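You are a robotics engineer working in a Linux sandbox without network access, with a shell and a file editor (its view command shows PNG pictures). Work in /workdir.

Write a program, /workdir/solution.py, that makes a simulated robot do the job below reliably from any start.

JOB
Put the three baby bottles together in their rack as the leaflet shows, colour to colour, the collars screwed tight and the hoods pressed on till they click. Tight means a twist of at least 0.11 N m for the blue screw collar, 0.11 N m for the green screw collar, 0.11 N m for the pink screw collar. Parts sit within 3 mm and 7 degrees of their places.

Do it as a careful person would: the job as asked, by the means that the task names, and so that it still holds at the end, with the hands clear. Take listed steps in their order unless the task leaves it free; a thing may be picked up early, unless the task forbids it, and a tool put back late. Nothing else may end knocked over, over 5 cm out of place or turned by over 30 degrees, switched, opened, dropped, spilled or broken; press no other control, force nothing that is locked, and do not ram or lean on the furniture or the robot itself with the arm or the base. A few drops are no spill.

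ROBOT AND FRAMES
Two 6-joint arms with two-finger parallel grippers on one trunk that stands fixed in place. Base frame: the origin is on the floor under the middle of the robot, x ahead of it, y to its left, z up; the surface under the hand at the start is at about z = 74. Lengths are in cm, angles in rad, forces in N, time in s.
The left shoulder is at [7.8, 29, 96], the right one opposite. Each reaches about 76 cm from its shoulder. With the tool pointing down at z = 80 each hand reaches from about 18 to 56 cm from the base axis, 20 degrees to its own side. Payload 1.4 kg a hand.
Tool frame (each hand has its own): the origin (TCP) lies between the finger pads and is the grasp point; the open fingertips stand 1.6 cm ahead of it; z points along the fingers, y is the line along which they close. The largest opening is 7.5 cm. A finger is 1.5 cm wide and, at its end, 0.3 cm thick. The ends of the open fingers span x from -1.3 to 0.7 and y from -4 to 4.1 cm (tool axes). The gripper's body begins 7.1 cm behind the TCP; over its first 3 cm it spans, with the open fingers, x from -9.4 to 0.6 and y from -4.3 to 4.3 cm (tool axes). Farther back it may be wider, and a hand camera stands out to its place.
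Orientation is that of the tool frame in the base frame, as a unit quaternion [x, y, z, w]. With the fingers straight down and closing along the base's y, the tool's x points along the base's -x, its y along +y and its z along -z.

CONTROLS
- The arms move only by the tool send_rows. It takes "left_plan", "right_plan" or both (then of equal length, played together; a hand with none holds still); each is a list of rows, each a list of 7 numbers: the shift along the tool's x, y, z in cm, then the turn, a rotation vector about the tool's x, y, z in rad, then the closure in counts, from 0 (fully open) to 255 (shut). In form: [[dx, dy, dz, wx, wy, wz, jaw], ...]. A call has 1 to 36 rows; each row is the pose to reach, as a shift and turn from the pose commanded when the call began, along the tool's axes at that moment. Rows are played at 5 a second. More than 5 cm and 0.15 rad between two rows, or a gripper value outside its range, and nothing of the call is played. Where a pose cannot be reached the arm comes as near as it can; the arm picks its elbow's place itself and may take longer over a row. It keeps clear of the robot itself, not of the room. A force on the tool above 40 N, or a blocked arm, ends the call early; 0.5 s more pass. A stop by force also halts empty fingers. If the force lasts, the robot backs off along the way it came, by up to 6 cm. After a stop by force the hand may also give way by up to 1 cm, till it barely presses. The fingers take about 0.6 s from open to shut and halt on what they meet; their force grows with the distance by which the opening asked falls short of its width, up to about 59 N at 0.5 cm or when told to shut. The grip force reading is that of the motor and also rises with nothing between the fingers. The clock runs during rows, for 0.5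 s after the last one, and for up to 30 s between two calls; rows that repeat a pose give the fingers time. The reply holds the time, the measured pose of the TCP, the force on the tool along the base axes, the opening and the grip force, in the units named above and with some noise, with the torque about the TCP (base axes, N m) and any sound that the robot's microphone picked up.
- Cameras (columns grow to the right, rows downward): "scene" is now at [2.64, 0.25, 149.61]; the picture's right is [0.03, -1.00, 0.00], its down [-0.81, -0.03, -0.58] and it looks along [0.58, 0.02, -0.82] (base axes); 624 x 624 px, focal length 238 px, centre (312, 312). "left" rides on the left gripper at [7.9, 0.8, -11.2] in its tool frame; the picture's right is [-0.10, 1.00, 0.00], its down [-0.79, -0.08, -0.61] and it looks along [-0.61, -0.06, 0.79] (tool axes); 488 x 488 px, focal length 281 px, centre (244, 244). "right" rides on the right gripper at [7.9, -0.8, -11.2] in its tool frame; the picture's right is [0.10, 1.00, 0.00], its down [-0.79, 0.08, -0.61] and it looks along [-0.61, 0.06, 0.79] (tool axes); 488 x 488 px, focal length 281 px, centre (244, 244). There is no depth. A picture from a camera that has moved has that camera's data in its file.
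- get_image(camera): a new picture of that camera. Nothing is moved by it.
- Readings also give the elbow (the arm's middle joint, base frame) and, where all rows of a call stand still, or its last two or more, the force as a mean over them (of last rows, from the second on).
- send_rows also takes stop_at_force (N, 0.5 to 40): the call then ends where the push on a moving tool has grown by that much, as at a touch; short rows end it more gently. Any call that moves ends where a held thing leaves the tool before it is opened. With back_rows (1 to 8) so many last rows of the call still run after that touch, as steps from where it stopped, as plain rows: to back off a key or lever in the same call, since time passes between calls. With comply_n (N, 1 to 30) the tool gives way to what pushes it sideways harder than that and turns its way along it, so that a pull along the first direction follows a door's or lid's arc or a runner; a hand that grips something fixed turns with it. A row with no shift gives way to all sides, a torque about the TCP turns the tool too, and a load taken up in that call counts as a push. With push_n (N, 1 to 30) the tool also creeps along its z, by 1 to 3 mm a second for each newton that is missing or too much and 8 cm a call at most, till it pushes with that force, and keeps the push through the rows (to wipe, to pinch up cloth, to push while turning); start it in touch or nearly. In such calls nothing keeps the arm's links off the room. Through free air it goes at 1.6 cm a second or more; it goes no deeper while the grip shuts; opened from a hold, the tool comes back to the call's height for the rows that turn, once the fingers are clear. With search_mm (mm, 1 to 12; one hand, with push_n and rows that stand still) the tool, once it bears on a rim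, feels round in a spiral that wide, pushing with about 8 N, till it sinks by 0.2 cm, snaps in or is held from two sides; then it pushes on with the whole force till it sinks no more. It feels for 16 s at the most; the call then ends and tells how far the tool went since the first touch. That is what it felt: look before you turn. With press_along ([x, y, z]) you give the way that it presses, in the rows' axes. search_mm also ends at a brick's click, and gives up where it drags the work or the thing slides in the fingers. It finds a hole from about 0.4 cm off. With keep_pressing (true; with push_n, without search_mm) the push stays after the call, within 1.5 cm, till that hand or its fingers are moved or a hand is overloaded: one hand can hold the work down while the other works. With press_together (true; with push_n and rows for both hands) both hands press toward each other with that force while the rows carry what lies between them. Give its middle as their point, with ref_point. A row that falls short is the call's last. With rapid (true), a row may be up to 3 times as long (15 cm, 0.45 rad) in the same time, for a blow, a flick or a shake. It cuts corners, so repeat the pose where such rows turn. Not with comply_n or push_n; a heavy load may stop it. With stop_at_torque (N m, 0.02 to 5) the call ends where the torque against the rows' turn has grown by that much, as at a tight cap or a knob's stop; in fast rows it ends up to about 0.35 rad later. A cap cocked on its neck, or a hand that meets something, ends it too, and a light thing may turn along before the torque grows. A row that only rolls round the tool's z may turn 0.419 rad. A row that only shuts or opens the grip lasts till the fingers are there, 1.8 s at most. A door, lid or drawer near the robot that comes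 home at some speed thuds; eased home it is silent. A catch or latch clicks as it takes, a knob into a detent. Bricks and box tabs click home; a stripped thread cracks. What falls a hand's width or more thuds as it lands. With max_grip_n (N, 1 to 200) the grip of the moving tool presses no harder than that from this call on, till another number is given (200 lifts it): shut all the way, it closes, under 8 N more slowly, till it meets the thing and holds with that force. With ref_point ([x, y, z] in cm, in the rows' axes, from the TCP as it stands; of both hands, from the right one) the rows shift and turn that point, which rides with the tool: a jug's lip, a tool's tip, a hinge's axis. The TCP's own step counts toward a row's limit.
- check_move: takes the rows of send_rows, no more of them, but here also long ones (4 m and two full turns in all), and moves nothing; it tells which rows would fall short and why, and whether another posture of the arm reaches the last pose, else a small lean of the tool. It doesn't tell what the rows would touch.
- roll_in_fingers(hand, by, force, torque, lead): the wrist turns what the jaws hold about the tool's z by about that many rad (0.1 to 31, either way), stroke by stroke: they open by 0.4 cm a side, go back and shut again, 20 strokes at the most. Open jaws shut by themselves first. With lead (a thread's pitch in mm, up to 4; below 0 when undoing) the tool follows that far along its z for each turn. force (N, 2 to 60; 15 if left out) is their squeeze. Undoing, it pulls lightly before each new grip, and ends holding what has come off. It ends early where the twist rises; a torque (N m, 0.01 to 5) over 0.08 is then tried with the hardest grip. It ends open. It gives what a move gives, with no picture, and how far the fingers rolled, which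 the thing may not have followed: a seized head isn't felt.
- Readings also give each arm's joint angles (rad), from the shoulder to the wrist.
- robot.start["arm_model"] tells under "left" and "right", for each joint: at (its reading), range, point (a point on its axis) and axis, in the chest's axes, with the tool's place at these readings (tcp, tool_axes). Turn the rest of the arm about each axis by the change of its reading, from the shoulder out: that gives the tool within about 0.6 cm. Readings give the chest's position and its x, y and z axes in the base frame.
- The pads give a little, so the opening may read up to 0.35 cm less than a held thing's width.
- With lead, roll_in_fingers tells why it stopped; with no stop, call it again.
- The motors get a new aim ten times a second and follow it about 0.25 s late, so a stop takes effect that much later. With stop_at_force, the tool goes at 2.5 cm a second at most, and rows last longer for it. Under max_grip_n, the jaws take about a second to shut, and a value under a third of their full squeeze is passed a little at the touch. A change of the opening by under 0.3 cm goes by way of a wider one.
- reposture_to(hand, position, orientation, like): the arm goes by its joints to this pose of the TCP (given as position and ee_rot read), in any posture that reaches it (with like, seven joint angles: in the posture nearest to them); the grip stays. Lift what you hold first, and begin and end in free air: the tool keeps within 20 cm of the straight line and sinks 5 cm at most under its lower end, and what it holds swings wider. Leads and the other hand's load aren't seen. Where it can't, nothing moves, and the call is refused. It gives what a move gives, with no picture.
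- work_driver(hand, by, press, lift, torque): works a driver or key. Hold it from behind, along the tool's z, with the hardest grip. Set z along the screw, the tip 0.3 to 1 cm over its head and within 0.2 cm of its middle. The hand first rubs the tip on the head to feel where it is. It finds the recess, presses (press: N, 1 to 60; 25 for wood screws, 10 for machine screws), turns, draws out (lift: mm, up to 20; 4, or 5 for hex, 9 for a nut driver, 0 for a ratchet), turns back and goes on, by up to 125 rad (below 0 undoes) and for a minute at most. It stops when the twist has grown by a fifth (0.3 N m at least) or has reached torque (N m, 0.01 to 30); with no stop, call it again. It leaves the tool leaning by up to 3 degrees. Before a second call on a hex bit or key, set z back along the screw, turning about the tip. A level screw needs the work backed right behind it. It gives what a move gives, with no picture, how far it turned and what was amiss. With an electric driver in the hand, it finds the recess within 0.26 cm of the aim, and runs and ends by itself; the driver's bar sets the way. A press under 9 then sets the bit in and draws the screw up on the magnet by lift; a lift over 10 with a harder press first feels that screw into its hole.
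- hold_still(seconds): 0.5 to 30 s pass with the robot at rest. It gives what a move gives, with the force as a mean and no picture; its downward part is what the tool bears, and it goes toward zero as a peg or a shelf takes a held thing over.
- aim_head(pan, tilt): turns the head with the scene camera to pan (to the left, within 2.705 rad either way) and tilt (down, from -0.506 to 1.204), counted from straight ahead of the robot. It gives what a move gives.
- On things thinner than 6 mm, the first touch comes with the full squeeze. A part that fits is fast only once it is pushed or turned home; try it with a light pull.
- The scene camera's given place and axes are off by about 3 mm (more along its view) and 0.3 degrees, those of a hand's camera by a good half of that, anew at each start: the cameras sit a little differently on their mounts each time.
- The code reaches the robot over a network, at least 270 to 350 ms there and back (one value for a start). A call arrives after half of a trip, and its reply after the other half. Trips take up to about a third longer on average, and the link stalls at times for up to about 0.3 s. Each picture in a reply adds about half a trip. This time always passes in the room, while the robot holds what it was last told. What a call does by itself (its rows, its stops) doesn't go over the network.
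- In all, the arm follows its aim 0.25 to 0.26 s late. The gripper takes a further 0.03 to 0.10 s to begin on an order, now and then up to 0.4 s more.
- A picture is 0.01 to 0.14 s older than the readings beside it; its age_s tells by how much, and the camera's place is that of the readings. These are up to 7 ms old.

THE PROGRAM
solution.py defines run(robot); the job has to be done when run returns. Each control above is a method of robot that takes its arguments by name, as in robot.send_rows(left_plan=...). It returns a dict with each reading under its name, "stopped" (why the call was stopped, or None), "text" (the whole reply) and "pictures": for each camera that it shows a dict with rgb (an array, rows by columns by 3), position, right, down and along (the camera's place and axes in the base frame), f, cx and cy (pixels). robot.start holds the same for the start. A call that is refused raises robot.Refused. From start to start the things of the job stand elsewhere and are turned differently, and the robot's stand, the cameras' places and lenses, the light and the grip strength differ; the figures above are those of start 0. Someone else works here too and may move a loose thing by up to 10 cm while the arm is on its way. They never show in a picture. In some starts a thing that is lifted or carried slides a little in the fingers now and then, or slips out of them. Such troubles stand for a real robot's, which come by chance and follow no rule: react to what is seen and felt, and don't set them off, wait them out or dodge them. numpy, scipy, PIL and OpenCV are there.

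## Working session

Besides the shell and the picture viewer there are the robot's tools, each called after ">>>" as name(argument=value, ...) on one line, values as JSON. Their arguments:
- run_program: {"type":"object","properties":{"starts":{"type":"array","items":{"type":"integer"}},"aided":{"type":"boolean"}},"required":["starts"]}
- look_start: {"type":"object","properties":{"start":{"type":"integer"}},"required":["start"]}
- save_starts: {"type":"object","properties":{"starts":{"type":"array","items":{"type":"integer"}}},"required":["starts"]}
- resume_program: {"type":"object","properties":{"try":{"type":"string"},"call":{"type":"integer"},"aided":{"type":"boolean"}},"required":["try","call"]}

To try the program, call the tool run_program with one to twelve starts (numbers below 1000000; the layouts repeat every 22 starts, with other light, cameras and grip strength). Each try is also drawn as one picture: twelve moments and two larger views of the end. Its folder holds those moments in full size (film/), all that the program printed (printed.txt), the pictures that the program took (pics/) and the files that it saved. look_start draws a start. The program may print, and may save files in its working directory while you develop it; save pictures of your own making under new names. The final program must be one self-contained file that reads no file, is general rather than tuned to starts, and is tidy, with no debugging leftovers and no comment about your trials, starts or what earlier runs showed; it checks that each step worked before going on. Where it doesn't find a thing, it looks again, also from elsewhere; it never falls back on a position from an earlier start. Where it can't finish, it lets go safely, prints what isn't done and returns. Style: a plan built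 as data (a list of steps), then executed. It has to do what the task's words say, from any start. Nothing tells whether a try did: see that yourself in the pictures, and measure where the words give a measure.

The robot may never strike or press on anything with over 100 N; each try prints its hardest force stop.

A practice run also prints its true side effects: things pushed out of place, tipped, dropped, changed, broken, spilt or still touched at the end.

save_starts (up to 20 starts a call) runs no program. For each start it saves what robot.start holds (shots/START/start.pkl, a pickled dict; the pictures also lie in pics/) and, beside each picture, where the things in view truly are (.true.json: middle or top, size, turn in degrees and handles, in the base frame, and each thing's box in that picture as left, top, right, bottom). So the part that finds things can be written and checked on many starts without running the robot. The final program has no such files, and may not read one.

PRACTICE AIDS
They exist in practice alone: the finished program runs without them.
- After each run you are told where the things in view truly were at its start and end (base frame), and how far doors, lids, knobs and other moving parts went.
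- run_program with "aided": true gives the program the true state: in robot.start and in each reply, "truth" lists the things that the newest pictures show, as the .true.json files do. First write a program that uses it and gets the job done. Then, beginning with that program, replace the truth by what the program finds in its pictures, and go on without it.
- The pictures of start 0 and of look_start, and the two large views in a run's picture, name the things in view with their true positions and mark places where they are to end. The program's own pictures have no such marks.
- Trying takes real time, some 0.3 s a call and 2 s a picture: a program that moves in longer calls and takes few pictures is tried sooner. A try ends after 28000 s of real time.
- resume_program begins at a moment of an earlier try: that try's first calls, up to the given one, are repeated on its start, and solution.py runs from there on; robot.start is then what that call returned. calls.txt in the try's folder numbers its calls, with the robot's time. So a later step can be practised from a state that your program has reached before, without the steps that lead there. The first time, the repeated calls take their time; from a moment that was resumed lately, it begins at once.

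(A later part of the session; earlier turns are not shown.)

```bash
cd /workdir; cat src/50_arm.py src/60_world.py src/70_handling.py
```

```text
# ---------------------------------------------------------------------------
# An arm: where its tool truly is, and how to move it in spite of its friction.
# ---------------------------------------------------------------------------

ERROR_SPREAD = np.r_[rad([0.7, 4, 5, 5, 1.0, 3.5]), [0.2] * 15, [0.15] * 3, [rad(0.5)] * 3]
STIFFNESS = np.array([72, 72, 72, 17.5, 9, 9.0])
OPEN = 7.5
SUBSETS = grid(*[(0, 1)] * 6)


class Arm:
    def __init__(self, robot, name, side):
        self.robot, self.name, self.side = robot, name, side
        self.base = np.array([6.0, 30.0 * side, 96.0])
        self.error = np.zeros(len(ERROR_SPREAD))
        self.mount = Mount()
        self.held = None
        self.jaw = 0
        self.read(robot.start)
        self.seen_at = self.q
        self.command = self.q
        self.heading, self.extra_lead = np.zeros(6), np.zeros((2, 6))
        self.spheres = np.vstack([HAND_SPHERES, [8.6, 0.8 * side, -12, 2.0]])

    def read(self, reply):
        pose = shift(reply[self.name + "_position"])
        pose[:3, :3] = Rotation.from_quat(reply[self.name + "_ee_rot"]).as_matrix()
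        self.q = backward(self.base, pose)[0]
        self.width = reply[self.name + "_grip_width"]
        self.force = np.array(reply[self.name + "_wrist_force"])
        self.torque = np.array(reply[self.name + "_wrist_torque"])

    # The tool's true pose follows from offsets of the joints, a smooth field and a local rest.

    def error_prior(self):
        """The offsets of the joints mostly turn the tool: in the usual posture they shift it little."""
        cov = np.diag(ERROR_SPREAD ** 2)
        link = np.pad(jacobian(self.base, np.array([0, 0.3, 1.75, 1.05, 0, 0]))[:3], ((0, 0), (0, len(cov) - 6)))
        return cov - cov @ link.T @ np.linalg.solve(link @ cov @ link.T + 0.4 ** 2 * np.eye(3), link @ cov)

    def field(self, q):
        M = np.zeros(q.shape[:-1] + (6, len(ERROR_SPREAD) - 6))
        terms = [1 + 0 * q[..., 0], q[..., 0] + 0.3 * self.side, 2 * (q[..., 1:4].sum(-1) - 2.6), q[..., 4], q[..., 2] - 1.4]
        M[..., :3, :-6] = np.concatenate([axes(rot(2, q[..., 0])) * term[..., None, None] for term in terms], -1)
        M[..., -6:] = np.eye(6)
        return M

    def error_map(self, q):
        return np.concatenate([jacobian(self.base, q + self.error[:6]), self.field(q)], -1)

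    def nudge(self, d):
        self.error = self.error + d

    def age(self, estimate):
        """The local rest holds only near the posture where it was seen."""
        moved = difference(forward(self.base, self.seen_at), forward(self.base, self.q))
        keep = np.ones(len(self.error))
        keep[-6:] = np.exp(-(0.3 + norm(moved[:3]) + 20 * norm(moved[3:])) / 25)
        self.error = self.error * keep
        estimate.loosen(self, ERROR_SPREAD * np.sqrt(1 - keep ** 2), keep)
        self.seen_at = self.q

    def tool(self, q=None):
        q = self.q if q is None else q
        return displaced(forward(self.base, q + self.error[:6]), self.field(q) @ self.error[6:])

    def solve(self, T):
        """The joint readings at which the tool truly is at T, and their margin."""
        q, margin = backward(self.base, T)
        for _ in range(2):
            q, margin = backward(self.base, displaced(T, -self.field(q) @ self.error[6:]))
            q = q - self.error[:6]
        return q, np.minimum(margin, slack(q))

    def links(self, q):
        """Spheres along the upper arm, the forearm and the wrist."""
        joints = skeleton(self.base, q + self.error[:6])
        spots = [(0, 0.6, 4.5), (0, 0.8, 4.5), (0, 1, 6.5), (1, 0.2, 6.5), (1, 0.4, 5.5), (1, 0.6, 5), (1, 0.8, 4.5), (1, 1, 5), (2, 0.6, 4.5), (2, 1, 4)]
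        return np.stack([joints[..., k, :] * (1 - t) + joints[..., k + 1, :] * t for k, t, _ in spots], -2), np.array([r for *_, r in spots])

    def send(self, commands, jaws=None, **options):
        """Play commanded joint angles; returns the robot's last reply."""
        jaws = [self.jaw] * len(commands) if jaws is None else jaws
        rows, last = [], self.command
        for q, jaw in zip(np.clip(commands, JOINT_LOW + [0, 0, 0.3, 0, 0, 0], JOINT_HIGH), jaws):
            step = difference(forward(self.base, last), forward(self.base, q))
            pieces = int(max(norm(step[:3]) / 4.6, norm(step[3:]) / 0.14)) + 1
            rows += [(last + (q - last) * k / pieces, jaw) for k in range(1, pieces + 1)]
            last = q
        for start in range(0, len(rows), 36):
            joints, jaws = zip(*rows[start:start + 36])
            steps = inv(forward(self.base, self.command)) @ forward(self.base, np.array(joints))
            plan = np.c_[pos(steps), turn_vector(axes(steps)), jaws].tolist()
            reply = self.robot.send_rows(**{self.name + "_plan": plan}, **options)
            self.read(reply)
            self.command, self.jaw = joints[-1], jaws[-1]
            if reply["stopped"]:
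                self.command, self.heading = self.q, np.zeros(6)
                break
        return reply

    def lead(self, q, heading):
        """How far ahead of each joint its command has to be for it to slide that way (0: to stay put)."""
        reach = norm(skeleton(0, q)[:, :2])
        friction = np.array([5.6, max(14, 0.68 * reach[2]), 17, 12.5 + 0.8 * abs(reach[3] - reach[2]), 11 + 6 * abs(q[4]), 13.3])
        sag = np.array([0, -2.5, -4, 0.5, 0, 0])
        back, ahead = self.extra_lead
        return (sag + heading * friction) / 1000 + (back * (1 - heading) + ahead * (1 + heading)) / 2

    def load(self, q, force):
        """How far beyond q the command has to lie for the TCP to push with this force."""
        return np.asarray(force) @ jacobian(self.base, q + self.error[:6])[..., :3, :] / 100 / STIFFNESS

    def follow(self, path, load=0.0, jaws=None, rest=1, free=True, **options):
        """Move so that the readings follow path, and learn what lead the joints turned out to need."""
        before, last, commands = self.q, self.q, []
        if abs(path[-1] - before).max() > 0.25:
            self.extra_lead *= 0.6
        driven = np.zeros(6, bool)
        for q in path:
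            moving = abs(q - last) > 0.0004
            self.heading, last, driven = np.where(moving, np.sign(q - last), self.heading), np.where(moving, q, last), driven | moving
            commands.append(q + self.lead(q, self.heading * np.where(driven, 1, 0.4)))
        commands = list(np.array(commands) + load)
        reply = self.send(commands + commands[-1:] * rest, None if jaws is None else list(jaws) + list(jaws[-1:]) * rest, **options)
        if free and not reply["stopped"]:
            gain = 0.8 if abs(path[-1] - before).max() < 0.25 else 0.3
            self.extra_lead[(self.heading > 0).astype(int), np.arange(6)] += gain * driven * np.clip(path[-1] - self.q, -0.015, 0.015)
            self.extra_lead = np.clip(self.extra_lead, -0.025, 0.025)
        return reply

    def joint_path(self, waypoints, speed=1.0):
        """Rows through joint waypoints, easing in and out."""
        waypoints = np.vstack([self.q, waypoints])
        dense = np.vstack([np.linspace(a, b, 12, endpoint=False) for a, b in zip(waypoints[:-1], waypoints[1:])] + [waypoints[-1:]])
        poses = forward(self.base, dense)
        steps = difference(poses[:-1], poses[1:])
        length = np.r_[0, np.cumsum(np.maximum(norm(steps[:, :3]) / 4.2, norm(steps[:, 3:]) / 0.125) / speed + 1e-6)]
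        pace = np.ones(int(length[-1]) + 2)
        pace[[0, -1]] = 0.5
        marks = np.cumsum(pace) / pace.sum() * length[-1]
        return np.stack([np.interp(marks, length, column) for column in dense.T], 1)

    def straight(self, goal, step=1.0):
        """Joint readings along the straight way from the tool's pose to goal, slowing down at the end."""
        start = self.tool()
        d = difference(start, goal)
        pace = np.r_[np.ones(int(max(norm(d[:3]) / step, norm(d[3:]) / 0.1)) + 1), 0.55, 0.2]
        path, margin = self.solve(displaced(start, d * (np.cumsum(pace) / pace.sum())[:, None]))
        if margin.min() < 0:
            raise Trouble("the way is out of reach")
        return path

    def settle(self, goal, tolerance=0.08, height=0.15, tries=4, point=(0, 0, 0), free=True):
        """Creep up on goal with as few joints, and as few reversals, as will bring a point of the tool there."""
        weights = 1 / np.array([tolerance, tolerance, height, rad(2), rad(2), rad(5)])
        for _ in range(tries):
            here = self.tool() @ shift(point)
            miss = weights * difference(here, goal @ shift(point))
            if norm(miss) < 1:
                break
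            J = weights[:, None] * difference(here, self.tool(self.q + 1e-4 * np.eye(6)) @ shift(point)).T / 1e-4
            parts = J * SUBSETS[:, None]
            moves = np.linalg.solve(np.swapaxes(parts, 1, 2) @ parts + 300 * np.eye(6), (miss @ parts)[..., None])[..., 0]
            scatter = np.array([1, 1.6, 1.6, 1.6, 1.5, 1.5]) / 1000 * SUBSETS * np.where(moves * self.heading > 0, 1, 1.7)
            cost = norm(miss - moves @ J.T) ** 2 + scatter ** 2 @ (J ** 2).sum(0)
            cost[slack(self.q + moves) < 0.02] = np.inf
            if not SUBSETS[cost.argmin()].any():
                break
            self.follow(self.q + moves[cost.argmin()] * np.array([[0.5], [0.85], [1]]), rest=0, free=free)
        return difference(self.tool() @ shift(point), goal @ shift(point))

    def jaw_for(self, width):
        return float(np.clip(255 * (1 - (width - 0.05) / OPEN), 0, 255))

    def close(self, force):
        """Shut the fingers on whatever lies between them."""
        return self.send([self.command] * 2, [255] * 2, max_grip_n=force)

    def open(self, width):
        """Open the fingers where the hand stands; the robot then takes the measured pose for its command."""
        self.send([self.q])
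        self.command = self.q
        self.heading = np.zeros(6)
        return self.send([self.command] * 2, [self.jaw_for(width)] * 2)
# ---------------------------------------------------------------------------
# The world: the things, the room round them and ways that keep clear of both.
# ---------------------------------------------------------------------------

PLATFORM = Thing("platform", shift(3.5, 0, 60), pieces=[(np.eye(4), Slab(25, 88, 30))])
ON_TABLE = np.array([1, 1, 0.02, 0.003, 0.003, 0.02])
FAR = 4.0


class World:
    def __init__(self, robot):
        self.robot = robot
        self.estimate = Estimate()
        self.arms = [Arm(robot, "left", 1), Arm(robot, "right", -1)]
        self.head = Mount()
        self.things, self.room, self.walls = [], [PLATFORM], []
        self.random = np.random.default_rng(0)
        self.estimate.reset(self.head, np.r_[0.3, 0.3, 0.4, rad([0.3] * 3)])
        for arm in self.arms:
            self.estimate.reset(arm, arm.error_prior())
            self.estimate.reset(arm.mount, np.r_[[0.15] * 3, rad([0.17] * 3)])

    def add(self, thing, spread):
        self.things.append(thing)
        self.estimate.reset(thing, spread)
        return thing

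    def other(self, arm):
        return self.arms[arm is self.arms[0]]

    def view(self, arm=None):
        name = arm.name if arm else "scene"
        picture = self.robot.get_image(camera=name)["pictures"][name]
        if arm:
            arm.age(self.estimate)
        return View(picture, arm.mount if arm else self.head, arm)

    def look(self, arm=None, loose=()):
        """Take a picture and correct the estimate by it; loose things are searched for on their own."""
        fit = Fit(self.view(arm), self.things, self.estimate)
        if arm:
            fit.find_hand()
        fit.refine((4, 3), leave_out=loose)
        for thing in loose:
            fit.find_thing(thing)
        fit.refine((3, 3))
        fit.trace()
        fit.refine((2, 2), least=0.3)
        fit.commit()
        return fit

    def clearances(self, arm, q, width, held=None, ignore=()):
        """Gaps (cm) at the postures q, one column for each obstacle near; held are points in the tool's frame."""
        fingers = finger_points(FINGER_POINTS, width)
        hand = np.vstack([fingers, arm.spheres[:, :3]] + ([] if held is None else [held]))
        centres, sizes = arm.links(q)
        points = np.concatenate([apply(arm.tool(q), hand), centres], 1)
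        radii = np.r_[np.zeros(len(fingers)), arm.spheres[:, 3], np.zeros(len(hand) - len(fingers) - len(arm.spheres)), sizes]
        gaps = [(points[..., 2] - TABLE - radii).min(1)]
        gaps += [(points @ normal - offset - radii).min(1) for normal, offset in self.walls]
        low, high = points.min((0, 1)), points.max((0, 1))
        for thing in self.things + self.room:
            if thing.holder or thing in ignore:
                continue
            gap = np.full(len(q), FAR)
            for offset, shape in thing.pieces:
                pose = thing.pose() @ offset
                middle = apply(pose, shape.middle[None])[0]
                box = (abs(axes(pose)) @ shape.half if isinstance(shape, Slab) else shape.reach) + FAR
                if (middle + box + 6.5 > low).all() and (middle - box - 6.5 < high).all():
                    which, point = np.nonzero(abs(points[..., 2] - middle[2]) - radii < np.max(box * UP))
                    near = (abs(points[which, point] - middle) - radii[point, None] < box).all(1)
                    which, point = which[near], point[near]
                    np.minimum.at(gap, which, shape.distance(apply(inv(pose), points[which, point])) - radii[point])
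            if gap.min() < FAR:
                gaps.append(gap)
        return np.minimum(np.stack(gaps, 1), FAR)

    def apart(self, arm, q):
        """The gap between an arm at the postures q and the other arm."""
        def bulk(arm, q):
            centres, sizes = arm.links(q)
            hand = apply(forward(arm.base, q), np.array([[0, 0, -1], [-4.4, 0, -7], [-4.4, 0, -14], [7, 0, -12]]))
            return np.concatenate([centres, hand], -2), np.r_[sizes, 5, 7, 4, 3.5]

        (mine, r), (theirs, s) = bulk(arm, q), bulk(self.other(arm), self.other(arm).q)
        return (norm(mine[:, :, None] - theirs) - r[:, None] - s).min((1, 2))

    def route(self, arm, goal, width):
        """Joint waypoints to goal that keep the arm and what it holds clear of everything."""
        held = apply(arm.held.local, arm.held.shape.surface(1.3)) if arm.held else None
        ends = self.clearances(arm, np.array([arm.q, goal]), width, held).min(1)

        def shortfall(way):
            way = np.vstack([arm.q, way])
            counts = [int(abs((b - a) * [60, 50, 45, 25, 20, 12]).sum() / 2.5) + 2 for a, b in zip(way[:-1], way[1:])]
            q = np.vstack([np.linspace(a, b, n) for a, b, n in zip(way[:-1], way[1:], counts)])
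            tcp = pos(forward(arm.base, q))
            needed = np.minimum(2.5, np.minimum(ends[0] + 0.2 * norm(tcp - tcp[0]), ends[1] + 0.2 * norm(tcp - tcp[-1])) - 0.25)
            gaps = np.minimum(self.clearances(arm, q, width, held).min(1), self.apart(arm, q) - 1)
            return max((needed - gaps).max(), 0)

        def raised(q, height):
            lifted, margin = arm.solve(shift(0, 0, height) @ arm.tool(q))
            return lifted if margin > 0.05 else q - height / 55 * np.array([0, 1, 0, 0, 0, 0])

        ways = [[goal]]
        for a, b in sorted(grid([0, 4, 8, 13, 19], [0, 4, 8, 13, 19]).tolist(), key=sum)[1:]:
            ways.append([raised(arm.q, a)] * (a > 0) + [raised(goal, b)] * (b > 0) + [goal])
        for _ in range(40):
            a, b = raised(arm.q, self.random.uniform(3, 15)), raised(goal, self.random.uniform(3, 15))
            via = (a + b) / 2 + self.random.normal(size=6) * [0.15, 0.3, 0.3, 0.3, 0.3, 0.5] - [0, 0.25, 0, 0, 0, 0]
            ways.append([a, np.clip(via, JOINT_LOW + [0, 0.1, 0.6, 0.1, 0.1, 0.1], JOINT_HIGH - 0.1), b, goal])
        tried = []
        for way in ways:
            tried.append(shortfall(way))
            if tried[-1] == 0:
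                return way
        if min(tried) > 0.7:
            raise Trouble("no free way was found")
        return ways[int(np.argmin(tried))]

    def travel(self, arm, goal, width=None, speed=1.0):
        """Go to a posture (or a pose of the tool) by a free way, the fingers opening to width meanwhile."""
        if goal.ndim == 2:
            goal, margin = arm.solve(goal)
            if margin < 0:
                raise Trouble("the place is out of reach")
        path = arm.joint_path(self.route(arm, goal, max(arm.width, width or 0)), speed)
        jaws = None if width is None else [arm.jaw] * (len(path) // 3) + [arm.jaw_for(width)] * (len(path) - len(path) // 3)
        reply = arm.follow(path, jaws=jaws)
        if reply["stopped"]:
            raise Trouble(f"the {arm.name} arm was stopped: {reply['stopped']}")

    def park(self, arm):
        self.travel(arm, np.array([0.1 * arm.side, -0.45, 1.55, 1.35, 0, 0]))

    def attach(self, arm, thing, spread):
        thing.local, thing.holder, arm.held, thing.seat = inv(arm.tool()) @ thing.local, arm, thing, None
        self.estimate.reset(thing, spread)

    def detach(self, arm, spread):
        thing = arm.held
        thing.local, thing.holder, arm.held = thing.pose(), None, None
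        self.estimate.reset(thing, spread)
# ---------------------------------------------------------------------------
# Choosing grasps.
# ---------------------------------------------------------------------------

# Where a part may be pinched: height on its axis, how far ahead of the TCP that point lies, the width there and a cost.
PINCHES = {
    "bottle": [(6.4, 0.3, 5.1, 0.0), (9.3, 0.7, 4.2, 0.4)],
    "tube": [(7.8, 0.5, 4.05, 0.0)],
    "insert": [(1.75, 1.05, 2.2, 0.0)],
    "teat": [(1.7, 0.8, 3.14, 0.0)],
    "collar": [(1.45, 0.7, 5.1, 0.0)],
    "hood": [(2.4, 0.4, 4.95, 0.0)],
}
SPINS = rad(np.arange(0, 360, 7.5))


class Hold:
    """The tool's pose on a part, but for a spin about the part's axis."""

    def __init__(self, pose, width, cost=0.0):
        self.pose, self.width, self.cost = pose, width, cost
        self.opening = min(OPEN, width + 1.8)


def holds_for(kind, leans):
    return [Hold(shift(0, 0, height) @ rot(1, np.pi - rad(lean)) @ shift(0, 0, -ahead), width, cost)
            for height, ahead, width, cost in PINCHES[kind] for lean in leans]


def rate(world, arm, tools, opening, lifts, ignore=()):
    """What it costs to come straight down on each of these tool poses; infinite where it cannot be done."""
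    q, margin = arm.solve(shift(0, 0, np.array(lifts))[:, None] @ tools)
    margin = margin.min(0)
    cost = np.full(len(tools), np.inf)
    able = np.flatnonzero((margin > 0.05) & (tools[:, 2, 2] < 0.3))
    if len(able):
        gaps = world.clearances(arm, q[:, able].reshape(-1, 6), opening, ignore=ignore).reshape(len(lifts), len(able), -1).min(0)
        tilt = np.arccos(-tools[able, 2, 2])
        cost[able] = (3 * (np.maximum(1.2 - gaps, 0) ** 2).sum(1) + 60 * np.maximum(0.25 - margin[able], 0) ** 2 + 0.5 * tilt ** 2
                      + 0.1 * (q[0, able, 4:] ** 2).sum(1) + np.where(gaps.min(1) < 0.12, np.inf, 0))
    return cost
```

```bash
cd /workdir; cat tmp/x1.py devhook.py dev.py build.py truthall.py mont.py; cat tmp/e.py | tail -60; ls shots/0 shots/0/pics; ls runs
```

```text
def furnish(w, v, x, y):
    ring=[(shift(0,k*RING_PITCH,0),RING) for k in (1,0,-1)]
    w.rack=w.add(Thing('rack',shift(x,y,TABLE),pieces=[(np.eye(4),PLATE)]+ring),ON_TABLE*[.5,.5,1,1,1,1])
    w.boards=[w.add(Thing('board',shift(x-2.9,y+s*30.5,TABLE),pieces=[(np.eye(4),BOARD)]+[(shift(k*9.5,0,0),POST) for k in (-1,0,1) if s>0]),ON_TABLE*[1.5,1.5,1,1,1,1]) for s in (1,-1)]
    w.walls=[(np.array([0,-1.,0]),-(y+63))]
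    w.room.append(Thing('leaflet',shift(x+25,y,TABLE),pieces=[(np.eye(4),Slab(14,46,30))]))
def begin(robot):
    rob=ROBOT[0]=Rec(robot);w=World(rob)
    for a in w.arms:w.park(a)
    rob.aim_head(pan=0,tilt=1.0)
    v=w.view();furnish(w,v,51.3,-2.2)
    for t in rob.truth:
        k=kind_of(t['name'])
        if k in SHAPES:w.add(Thing(k,true_pose(t),t['name'].split()[0] if k in('bottle','collar','hood') else None),np.r_[.1,.1,.05,[.02 if t['tilt'] else .003]*3])
    f=Fit(v,w.things,w.estimate)
    for t in [w.rack]+w.boards:f.find_thing(t)
    f.refine((3,2,2));f.commit()
    return rob,w
def near(w,kind,x,y): return min((t for t in w.things if t.kind==kind),key=lambda t:norm(t.middle()[:2]-[x,y]))
def choose(w,arm,thing,seat,leans,pinch=None):
    best=None
    for h in holds_for(thing.kind,leans):
        if pinch and abs(h.width-pinch)>.1:continue
        a=rate(w,arm,thing.pose()@rot(2,SPINS)@h.pose,h.opening,(0,1.5,3,6))
        if np.isinf(a.min()):continue
        b=rate(w,arm,seat@rot(2,SPINS)@h.pose,h.width+1.2,(0,2,4,7),ignore=[thing]) if seat is not None else np.zeros(1)
        c=a.min()+b.min()+h.cost
        if best is None or c<best[0]:best=c,h,SPINS[a.argmin()]
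    log('choose',thing,best[0],'lean',np.degrees(np.arccos(-best[1].pose[2,2])).round(),'w',best[1].width,'spin',np.degrees(best[2]))
    return best[1:]
def up(T,z):return shift(0,0,z)@T
def pick(w,arm,thing,hold,spin,force=20):
    log('PICK',thing)
    goal=lambda:thing.pose()@rot(2,spin)@hold.pose
    top=apply(thing.pose(),thing.shape.surface())[:,2].max();rise=top+3.7-goal()[2,3]
    w.travel(arm,up(goal(),rise),hold.opening)
    w.estimate.loosen(thing,np.r_[.2,.2,.03,[.01]*3]);w.look(arm,[thing])
    arm.follow(arm.straight(up(goal(),rise-1.5)));pass;w.look(arm)
    arm.follow(arm.straight(goal()));w.look(arm);arm.settle(goal(),.15,.12)
    r=arm.close(force);log('gripped',arm.width,r[arm.name+'_grasp_force'])
    w.attach(arm,thing,np.r_[.15,.15,.15,[.04]*3]);
    arm.follow(arm.straight(up(arm.tool(),4)));w.look(arm,[thing]);tell(w.robot,thing)
    log('inhand',pos(thing.local),thing.local[:3,2],'planned',pos(inv(hold.pose)),inv(hold.pose)[:3,2])
def place(w,arm,seat,entry,stop=0.,width=None,release=True):
    thing=arm.held;log('PLACE',thing);width=arm.width
    c=rate(w,arm,seat()@rot(2,SPINS)@inv(thing.local),width+1.2,(stop,2,4,entry+2.5));spin=SPINS[c.argmin()];log('cost',c.min())
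    goal=lambda:seat()@rot(2,spin)@inv(thing.local)
    w.travel(arm,up(goal(),entry+2.5));w.estimate.loosen(thing,np.r_[.05,.05,.05,[.01]*3]);w.look(arm,[thing])
    arm.follow(arm.straight(up(goal(),entry+.5)));w.look(arm);arm.settle(up(goal(),entry+.4),point=pos(thing.local));w.look(arm);tell(w.robot,thing)
    arm.follow(arm.straight(up(goal(),stop),.4),free=False);w.look(arm);tell(w.robot,thing)
    if release:let_go(w,arm,seat)
    return goal
def let_go(w,arm,seat):
    thing=arm.held
    arm.open(arm.width+1.6);w.detach(arm,np.r_[.1,.1,.2,[.02]*3]);thing.local=seat()
    w.look(arm,[thing]);tell(w.robot,thing)
    arm.follow(arm.straight(up(arm.tool(),5)));w.look(arm);log('seated',thing,pos(thing.local),thing.local[:3,2],'seat',pos(seat()))
def mark(w,name): snapshot(w,name+'.pkl');log('MARK',name,w.robot.n);print('MARK',name,w.robot.n)

def resume(robot,run_,name,n):
    rob=ROBOT[0]=Rec(robot,n);w=restore(f'/workdir/runs/{run_}/{name}.pkl',rob);return rob,w
def place_tube(w,arm,seat):
    thing=arm.held;log('PLACE',thing);width=arm.width
    c=rate(w,arm,seat()@rot(2,SPINS)@inv(thing.local),width+1.2,(1.2,2,4,10));spin=SPINS[c.argmin()];log('cost',c.min())
    goal=lambda:seat()@rot(2,spin)@inv(thing.local)
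    back=-unit(goal()[:3,2]*[1,1,0])
    w.travel(arm,shift(back*7+UP*8)@goal());w.estimate.loosen(thing,np.r_[.05,.05,.05,[.01]*3]);w.look(arm,[thing]);tell(w.robot,thing)
    arm.follow(arm.straight(shift(back*5+UP*9.3)@goal(),2));arm.follow(arm.straight(up(goal(),9.1)));w.look(arm);tell(w.robot,thing)
    arm.settle(up(goal(),9.1),.3,.4,point=pos(thing.local))
    arm.follow(arm.straight(up(goal(),4)));w.look(arm);tell(w.robot,thing)
    arm.settle(up(goal(),4),.1,.4,point=pos(thing.local))
    arm.follow(arm.straight(up(goal(),1.1),.5),free=False);w.look(arm);tell(w.robot,thing)
    let_go(w,arm,seat)
def tr(rob,at=(51.2,-11.4)):
    log('    TR',*[f"{t['name'].split()[-1]} {t['centre']} {t['yaw']:.0f} {t['tilt']};" for t in rob.truth if norm(np.array(t['centre'][:2])-at)<3 and t['name'].split()[-1] not in('insert','tube')])
def drag(w,arm,thing,edge,by=3.,F=2.5):
    out=unit((thing.middle()-arm.base)*[1,1,0])
    tip=lambda:pos(thing.pose())+UP*thing.shape.height+out*edge
    g=grid(rad(np.arange(-30,31,5)),rad(np.arange(50,80,4)),rad(np.arange(-100,101,20)))
    turns=rot(2,np.arctan2(out[1],out[0])+g[:,0])@rot(1,np.pi-g[:,1])@rot(2,g[:,2])
    low=apply(turns,finger_points(FINGER_POINTS[:5],0.));low=low[np.arange(len(g)),low[...,2].argmin(1)]*[0,0,1]+1.6*turns[:,:3,2]*[1,1,0]
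    T=shift(tip()-low)@turns;q,m=arm.solve(T);ok=np.flatnonzero(m>0.02)
    gaps=w.clearances(arm,q[ok],0.,ignore=[thing]).min(1);own=thing.distance(apply(T[ok],finger_points(FINGER_POINTS[5:],0.))).min(1)
    c=-np.minimum(m[ok],.15)*10+3*np.maximum(1.2-gaps,0)**2+10*np.maximum(.05-own,0)+.1*abs(g[ok,2]);k=ok[c.argmin()];log('drag',np.degrees(g[k]),m[k],gaps[c.argmin()],own[c.argmin()],q[k])
    goal=lambda:shift(tip()-low[k])@turns[k]
    w.travel(arm,shift(UP*3-out*4)@goal(),0.);w.estimate.loosen(thing,np.r_[.2,.2,.03,[.01]*3]);w.look(arm,[thing]);tell(w.robot,thing)
    arm.follow(arm.straight(up(goal(),1)));w.look(arm);arm.settle(up(goal(),.8),.15,.3)
    arm.follow(arm.straight(goal(),.5),free=False);w.look(arm);tell(w.robot,thing)
    g0=goal()
    for d in(0,1,2,3):
        p=arm.straight(shift(-out*by*d/3)@g0,.5);arm.follow(p,load=arm.load(p,-F*UP),free=False);w.view(arm);tell(w.robot,thing)
    arm.follow(arm.straight(shift(UP*3-out*3)@arm.tool()));thing.local=shift(-out*by*.7)@thing.local;w.estimate.loosen(thing,np.r_[1,1,.03,[.01]*3]);w.look(arm,[thing]);tell(w.robot,thing)
# ---- development hook ----
import pickle, os, time as _time
np.set_printoptions(precision=2, suppress=True, linewidth=200)
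import sys as _sys, types as _types
_S = _types.ModuleType('S'); _sys.modules['S'] = _S
for _n, _v in list(globals().items()):
    if isinstance(_v, type) and _v.__module__ == __name__:
        _v.__module__ = 'S'; setattr(_S, _n, _v)
LOG = open('log.txt', 'a', buffering=1)
def log(*a): print(*a, file=LOG)
class Rec:
    def __init__(s, r, n=0): s.r = r; s.start = r.start; s.Refused = r.Refused; s.n = n; s.t = 0; s.truth = None; s.f = open('calls.pkl', 'ab')
    def __getattr__(s, k):
        def call(**a):
            r = getattr(s.r, k)(**a); s.n += 1; s.t = r.get('time', s.t)
            if r.get('truth') and k == 'get_image': s.truth = r['truth']
            extra = [l for l in r['text'].split('\n') if not l.startswith(('left_', 'right_', 'time', 'chest', 'head', 'left joints', 'right joints', 'taken'))]
            if extra or r.get('stopped'): log(f'  #{s.n} t={s.t} !!', r.get('stopped') or '', *extra)
            s.last = r
            return r
        return call
def snapshot(obj, name):
    class P(pickle.Pickler):
        def persistent_id(s, o):
            if isinstance(o, Rec): return 'robot'
            for k, v in _shared().items():
                if o is v: return k
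    with open(name, 'wb') as f: P(f).dump(obj)
def _shared(): return dict(SHAPES, RING=RING, POST=POST, PLATE=PLATE, BOARD=BOARD)
def restore(name, robot=None):
    class U(pickle.Unpickler):
        def persistent_load(s, k): return robot if k == 'robot' else _shared()[k]
    return U(open(name, 'rb')).load()
def overlay(fit, sc=2):
    v = fit.view; im = cv2.resize(np.ascontiguousarray(v.rgb[..., ::-1]), None, fx=sc, fy=sc, interpolation=cv2.INTER_CUBIC)
    for t in fit.things:
        P = fit.edges(t)[0]
        if len(P):
            col = (0, 0, 255) if fit.support.get(t, 0) < .5 else (0, 255, 255)
            for a, b in (v.project(P) + .5) * sc:
                if 0 <= a < im.shape[1] - 1 and 0 <= b < im.shape[0] - 1: im[int(b):int(b) + 2, int(a):int(a) + 2] = col
    return im
_follow = Arm.follow
def follow(s, path, load=0.0, *a, **k):
    q0, sag = s.q, s.extra_lead.copy(); r = _follow(s, path, load, *a, **k)
    pickle.dump(dict(n=s.robot.n, arm=s.name, q0=q0, path=np.array(path), cmd=s.command, q=s.q, sag=sag, heading=s.heading, load=load, F=s.force, T=s.torque, held=str(s.held)), s.robot.f); s.robot.f.flush()
    d = difference(s.tool(path[-1]), s.tool())
    log(f'  #{s.robot.n} t={s.robot.t} {s.name[0]} {len(path)}r at', pos(s.tool()), 'miss', d[:3], 'dq', np.round((s.q - path[-1]) * 1e3).astype(int), 'F', s.force, 'T', s.torque, 'w', s.width)
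    return r
Arm.follow = follow
_view = World.view
def view(s, arm=None):
    v = _view(s, arm); os.makedirs('snap', exist_ok=True)
    tones, v.tones = v.tones, None; rgb, v.rgb = v.rgb, cv2.imencode('.png', v.rgb)[1]; cover, v.cover = v.cover, cv2.imencode('.png', v.cover)[1]
    snapshot((s, v, s.robot.truth), f'snap/{s.robot.n:04d}.pkl'); v.tones, v.rgb, v.cover = tones, rgb, cover
    return v
World.view = view
_commit = Fit.commit
def commit(s):
    _commit(s); w = s.view; rob = ROBOT[0]
    cv2.imwrite(f'snap/{rob.n:04d}.jpg', overlay(s))
    msg = ''
    if w.arm:
        d = w.arm.error_map(w.q) @ s.total[s.estimate.blocks[w.arm]]; msg = f'{w.arm.name[0]} dp {d[:3]} dw {np.degrees(d[3:]).round(1)}'
    moved = [f'{t}:{s.total[s.estimate.blocks[t]][:3]}/{np.degrees(norm(s.total[s.estimate.blocks[t]][3:])):.0f}d s{s.support.get(t, 0):.2f}' for t in s.things if t.holder or norm(s.total[s.estimate.blocks[t]][:3]) > .12]
    log(f'  #{rob.n} LOOK q={s.quality():.2f} n={sum(s.count.values())}', msg, *moved[:5])
Fit.commit = commit
ROBOT = [None]
def kind_of(n): return 'hood' if 'hood' in n else n.split()[-1]
def true_pose(t):
    T = rot(2, rad(t['yaw'])) @ rot(0, rad(t['tilt'])) if t['tilt'] else np.eye(4)
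    return shift(t['centre']) @ T @ shift(0, 0, -t['size'][2] / 2)
def tell(rob, thing):
    c = [t for t in rob.truth or [] if kind_of(t['name']) == thing.kind and norm(thing.middle() - t['centre']) < 4]
    for t in c: log('    TRUTH', t['name'], t['centre'], 'yaw', t['yaw'], 'tilt', t['tilt'], 'est-true', thing.middle() - t['centre'])
"""offline helpers"""
import sys; sys.path.insert(0,'/workdir')
import S, pickle, glob, os
from S import *
np.set_printoptions(precision=2, suppress=True, linewidth=200)
def _shared(): return dict(SHAPES, RING=RING, POST=POST, PLATE=PLATE, BOARD=BOARD)
def restore(name, robot=None):
    class U(pickle.Unpickler):
        def persistent_load(s, k): return robot if k == 'robot' else _shared()[k]
    return U(open(name, 'rb')).load()
def load(name):
    w, v, truth = restore(name)
    v.rgb = cv2.imdecode(v.rgb, 1); v.cover = cv2.imdecode(v.cover, 0)
    r, g, b = np.moveaxis(np.log(cv2.GaussianBlur(v.rgb.astype("f4"), (0, 0), 0.6) + 12), -1, 0)
    v.tones = np.dstack([(r + g + b) / 3, 1.5 * (r - g), 1.2 * ((r + g) / 2 - b)])
    return w, v, truth
def side_view(v, pose, r=3.4, z0=-.5, z1=11.5, k=60):
    """picture resampled on the plane through the thing's axis, facing the camera"""
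    eye = apply(inv(pose), v.eye[None])[0]; b = np.arctan2(eye[1], eye[0])
    Z, R = np.meshgrid(np.arange(z1, z0, -1 / k), np.arange(-r, r, 1 / k), indexing='ij')
    d = np.hypot(*eye[:2]); c = abs(R) / d
    a = b + np.sign(R) * np.arccos(c)
    P = np.stack([abs(R) * np.cos(a), abs(R) * np.sin(a), Z], -1)
    px = v.project(apply(pose, P.reshape(-1, 3))).reshape(R.shape + (2,)).astype('f4')
    im = cv2.remap(v.rgb[..., ::-1].copy(), px, None, cv2.INTER_CUBIC)
    for z in range(int(np.ceil(z0)), int(z1) + 1):
        y = int((z1 - z) * k); cv2.line(im, (0, y), (12, y), (0, 255, 255)); cv2.putText(im, str(z), (12, y + 4), 0, .4, (0, 255, 255))
    for x in range(-int(r), int(r) + 1):
        X = int((x + r) * k); cv2.line(im, (X, 0), (X, 12), (0, 255, 255))
    return im
import glob,sys
src='\n\n'.join(open(f).read().strip()+'\n' for f in sorted(glob.glob('/workdir/src/[0-9]*.py')))
open('/workdir/S.py','w').write(src)
if len(sys.argv)>1:
    if sys.argv[1]=='final': open('/workdir/solution.py','w').write(src)
    else: open('/workdir/solution.py','w').write(src+'\n\n'+open('/workdir/devhook.py').read()+'\n\n'+open(sys.argv[1]).read())
import json,glob,numpy as np,os,pickle
def layout(s):
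    out={}
    for f in glob.glob(f'/workdir/shots/{s}/**/*.true.json',recursive=True):
        d=json.load(open(f))
        for t in (d if isinstance(d,list) else d.get('things',d.get('truth'))):
            out[(t['name'],tuple(t['centre']))]=t
    return list(out.values())
import sys,cv2,numpy as np
out=sys.argv[1];cols=int(sys.argv[2]);sc=float(sys.argv[3])
ims=[]
for f in sys.argv[4:]:
    im=cv2.imread(f);im=cv2.resize(im,(int(488*sc),int(488*sc)),interpolation=cv2.INTER_CUBIC if sc>1 else cv2.INTER_AREA)
    cv2.putText(im,f.split('/')[-1][:-4],(5,18),0,.6,(0,255,255),2);ims.append(im)
while len(ims)%cols:ims.append(ims[0]*0)
cv2.imwrite(out,np.vstack([np.hstack(ims[i:i+cols]) for i in range(0,len(ims),cols)]))
    r=arm.close(force);log('gripped',arm.width,r[arm.name+'_grasp_force'])
    w.attach(arm,thing,np.r_[.15,.15,.15,[.04]*3]);
    arm.follow(arm.straight(up(arm.tool(),4)));w.look(arm,[thing]);tell(w.robot,thing)
    log('inhand',pos(thing.local),thing.local[:3,2],'planned',pos(inv(hold.pose)),inv(hold.pose)[:3,2])
def place(w,arm,seat,entry,stop=0.,width=None,release=True):
    thing=arm.held;log('PLACE',thing);width=arm.width
    c=rate(w,arm,seat()@rot(2,SPINS)@inv(thing.local),width+1.2,(stop,2,4,entry+2.5));spin=SPINS[c.argmin()];log('cost',c.min())
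    goal=lambda:seat()@rot(2,spin)@inv(thing.local)
    w.travel(arm,up(goal(),entry+2.5));w.estimate.loosen(thing,np.r_[.05,.05,.05,[.01]*3]);w.look(arm,[thing])
    arm.follow(arm.straight(up(goal(),entry+.5)));w.look(arm);arm.settle(up(goal(),entry+.4),point=pos(thing.local));w.look(arm);tell(w.robot,thing)
    arm.follow(arm.straight(up(goal(),stop),.4),free=False);w.look(arm);tell(w.robot,thing)
    if release:let_go(w,arm,seat)
    return goal
def let_go(w,arm,seat):
    thing=arm.held
    arm.open(arm.width+1.6);w.detach(arm,np.r_[.1,.1,.2,[.02]*3]);thing.local=seat()
    w.look(arm,[thing]);tell(w.robot,thing)
    arm.follow(arm.straight(up(arm.tool(),5)));w.look(arm);log('seated',thing,pos(thing.local),thing.local[:3,2],'seat',pos(seat()))
def mark(w,name): snapshot(w,name+'.pkl');log('MARK',name,w.robot.n);print('MARK',name,w.robot.n)

def resume(robot,run_,name,n):
    rob=ROBOT[0]=Rec(robot,n);w=restore(f'/workdir/runs/{run_}/{name}.pkl',rob);return rob,w
def place_tube(w,arm,seat):
    thing=arm.held;log('PLACE',thing);width=arm.width
    c=rate(w,arm,seat()@rot(2,SPINS)@inv(thing.local),width+1.2,(1.2,2,4,10));spin=SPINS[c.argmin()];log('cost',c.min())
    goal=lambda:seat()@rot(2,spin)@inv(thing.local)
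    back=-unit(goal()[:3,2]*[1,1,0])
    w.travel(arm,shift(back*7+UP*8)@goal());w.estimate.loosen(thing,np.r_[.05,.05,.05,[.01]*3]);w.look(arm,[thing]);tell(w.robot,thing)
    arm.follow(arm.straight(shift(back*5+UP*9.3)@goal(),2));arm.follow(arm.straight(up(goal(),9.1)));w.look(arm);tell(w.robot,thing)
    arm.settle(up(goal(),9.1),.3,.4,point=pos(thing.local))
    arm.follow(arm.straight(up(goal(),4)));w.look(arm);tell(w.robot,thing)
    arm.settle(up(goal(),4),.1,.4,point=pos(thing.local))
    arm.follow(arm.straight(up(goal(),1.1),.5),free=False);w.look(arm);tell(w.robot,thing)
    let_go(w,arm,seat)
def tr(rob,at=(51.2,-11.4)):
    log('    TR',*[f"{t['name'].split()[-1]} {t['centre']} {t['yaw']:.0f} {t['tilt']};" for t in rob.truth if norm(np.array(t['centre'][:2])-at)<3 and t['name'].split()[-1] not in('insert','tube')])
def drag(w,arm,thing,edge,by=3.,F=2.5):
    out=unit((thing.middle()-arm.base)*[1,1,0])
    tip=lambda:pos(thing.pose())+UP*thing.shape.height+out*edge
    g=grid(rad(np.arange(-30,31,5)),rad(np.arange(50,80,4)),rad(np.arange(-100,101,20)))
    turns=rot(2,np.arctan2(out[1],out[0])+g[:,0])@rot(1,np.pi-g[:,1])@rot(2,g[:,2])
    low=apply(turns,finger_points(FINGER_POINTS[:5],0.));low=low[np.arange(len(g)),low[...,2].argmin(1)]*[0,0,1]+1.6*turns[:,:3,2]*[1,1,0]
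    T=shift(tip()-low)@turns;q,m=arm.solve(T);ok=np.flatnonzero(m>0.02)
    gaps=w.clearances(arm,q[ok],0.,ignore=[thing]).min(1);own=thing.distance(apply(T[ok],finger_points(FINGER_POINTS[5:],0.))).min(1)
    c=-np.minimum(m[ok],.15)*10+3*np.maximum(1.2-gaps,0)**2+10*np.maximum(.05-own,0)+.1*abs(g[ok,2]);k=ok[c.argmin()];log('drag',np.degrees(g[k]),m[k],gaps[c.argmin()],own[c.argmin()],q[k])
    goal=lambda:shift(tip()-low[k])@turns[k]
    w.travel(arm,shift(UP*3-out*4)@goal(),0.);w.estimate.loosen(thing,np.r_[.2,.2,.03,[.01]*3]);w.look(arm,[thing]);tell(w.robot,thing)
    arm.follow(arm.straight(up(goal(),1)));w.look(arm);arm.settle(up(goal(),.8),.15,.3)
    arm.follow(arm.straight(goal(),.5),free=False);w.look(arm);tell(w.robot,thing)
    g0=goal()
    for d in(0,1,2,3):
        p=arm.straight(shift(-out*by*d/3)@g0,.5);arm.follow(p,load=arm.load(p,-F*UP),free=False);w.view(arm);tell(w.robot,thing)
    arm.follow(arm.straight(shift(UP*3-out*3)@arm.tool()));thing.local=shift(-out*by*.7)@thing.local;w.estimate.loosen(thing,np.r_[1,1,.03,[.01]*3]);w.look(arm,[thing]);tell(w.robot,thing)
def run(robot):
    rob,w=resume(robot,'018_start0','turn5',294);L,R=w.arms
    c=near(w,'collar',51.2,-11.4)
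    R.follow(R.straight(up(R.tool(),7)));w.look(R)
    h=w.add(Thing('hood',shift(74.5,-55.2,74),'pink'),np.r_[.1,.1,.05,[.003]*3]);mark(w,'far')
    drag(w,R,h,1.2);mark(w,'d1')
    drag(w,R,h,1.2);mark(w,'d2')
shots/0:
pics
start.pkl

shots/0/pics:
000_left.json
000_left.png
000_left.true.json
000_right.json
000_right.png
000_right.true.json
000_scene.json
000_scene.png
000_scene.true.json
002_start1
004_start1
005_start0
005_start10
005_start2
005_start4
006_start41
007_start0
008_start0
008_start2
008_start4
009_start0
010_start0
011_start0
012_start0
013_start0
014_start0
015_start0
016_start0
017_start0
018_start0
019_start0
020_start0
```

```bash
cd /workdir; python3 mont.py tmp/m.png 2 1.2 shots/0/pics/*scene*.png shots/7/pics/*scene*.png 2>&1 | tail -3; ls shots/7/pics; grep -n "def furniture" -A60 ba.py | head -120
```

```text
000_left.json
000_left.png
000_left.true.json
000_right.json
000_right.png
000_right.true.json
000_scene.json
000_scene.png
000_scene.true.json
90:def furniture(v):
91-    from scipy.ndimage import label
92-    ys=np.arange(-75,60,.2);xs=np.arange(15,75,.2);Y,X=np.meshgrid(ys,xs);J=tensor(v,1.)
93-    def parts(x,y):
94-        return [Body('plate',[x,y,74],np.eye(3),[3,3,1e-4,1e-4,1e-4,.1])]+[Body('ring',[x,y+k*9.3,74],np.eye(3),[3,3,1e-4,1e-4,1e-4,1e-4]) for k in(-1,0,1)]+[Body('board',[x-2.8,y+30.5,74],np.eye(3),[3,3,1e-4,1e-4,1e-4,.1]),Body('board',[x-2.8,y-30.5,74],np.eye(3),[3,3,1e-4,1e-4,1e-4,.1])]
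95-    def best(bs,span):
96-        PT=[body_edges(b,v,2) for b in bs];P=np.vstack([x[0] for x in PT]);n=v.normals(P,np.vstack([x[1] for x in PT]))[1];g=np.arange(-span,span,.25);S=np.stack(np.meshgrid(g,g,[0]),-1).reshape(-1,1,3)
97-        s=S[np.concatenate([oscore(v,J,v.proj(P+S[i:i+500]),n) for i in range(0,len(S),500)]).argmax(),0]
98-        for b in bs:b.p=b.p+s;b.p0=b.p.copy()
99-    B=parts(47,-2);best(B[:4],16);B=parts(*B[0].p[:2]);best(B[4:5],3);best(B[5:],3);return B
100-def show(v,bodies,sc=2,box=None):
101-    Ps=[]
102-    for b in bodies:
103-        P=body_edges(b,v,4)[0];Ps.append(P[visible(v,P,bodies,b)])
104-    return draw(v,[P for P in Ps if len(P)],sc,box)
105-if __name__=='__main__':
106-    scenes=[]
107-    for s in (0,2,4,10):
108-        d,views,th=load(f'runs/005_start{s}');B=furniture(views[0])+[tbody(t) for t in th if kind(t['name']) in HT]
109-        for r in(3,2,2):adjust([(views[:1],B)],r)
110-        for v in views[1:]:
111-            piv=np.array(v.read[v.cam+'_position']);coarse(v,B,piv,7,1.);coarse(v,B,piv,1.5,.5)
112-        scenes.append((views,B))
113-    for r in(8,8,5,5,3):print(adjust(scenes,r,poses=False))
114-    for r in(4,3,3,3):print(adjust(scenes,r))
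115-    pickle.dump(scenes,open('tmp/scenes.pkl','wb'))
116-    for views,B in scenes[:2]:
117-        print([(b.k,b.p,round(np.degrees(rv(b.R)[2]),1)) for b in B[:6]])
118-        for v in views[1:]:
119-            h=v.cam;p=np.array(v.read[h+'_position']);Rt=Ro.from_quat(v.read[h+'_ee_rot']).as_matrix();dR=v.R@v.R0.T
120-            print(h[0],v.np,'q',jread(h,v.read),'dp',v.c+dR@(p-v.c0)-p,'w_tool',np.degrees(Rt.T@rv(dR)))
121-    views,B=scenes[1];cv2.imwrite('tmp/a.png',np.vstack([np.hstack([show(views[i],B,1) for i in k]) for k in((1,2,3),(8,9,20))]))
```

```bash
cd /workdir; python3 - <<'E'
import cv2,numpy as np
ims=[cv2.resize(cv2.imread(f'shots/{s}/pics/000_scene.png')[130:470,60:600],None,fx=2,fy=2,interpolation=cv2.INTER_CUBIC) for s in (0,7)]
cv2.imwrite('tmp/m.png',np.vstack(ims))
E
```

```text
(no output)
```

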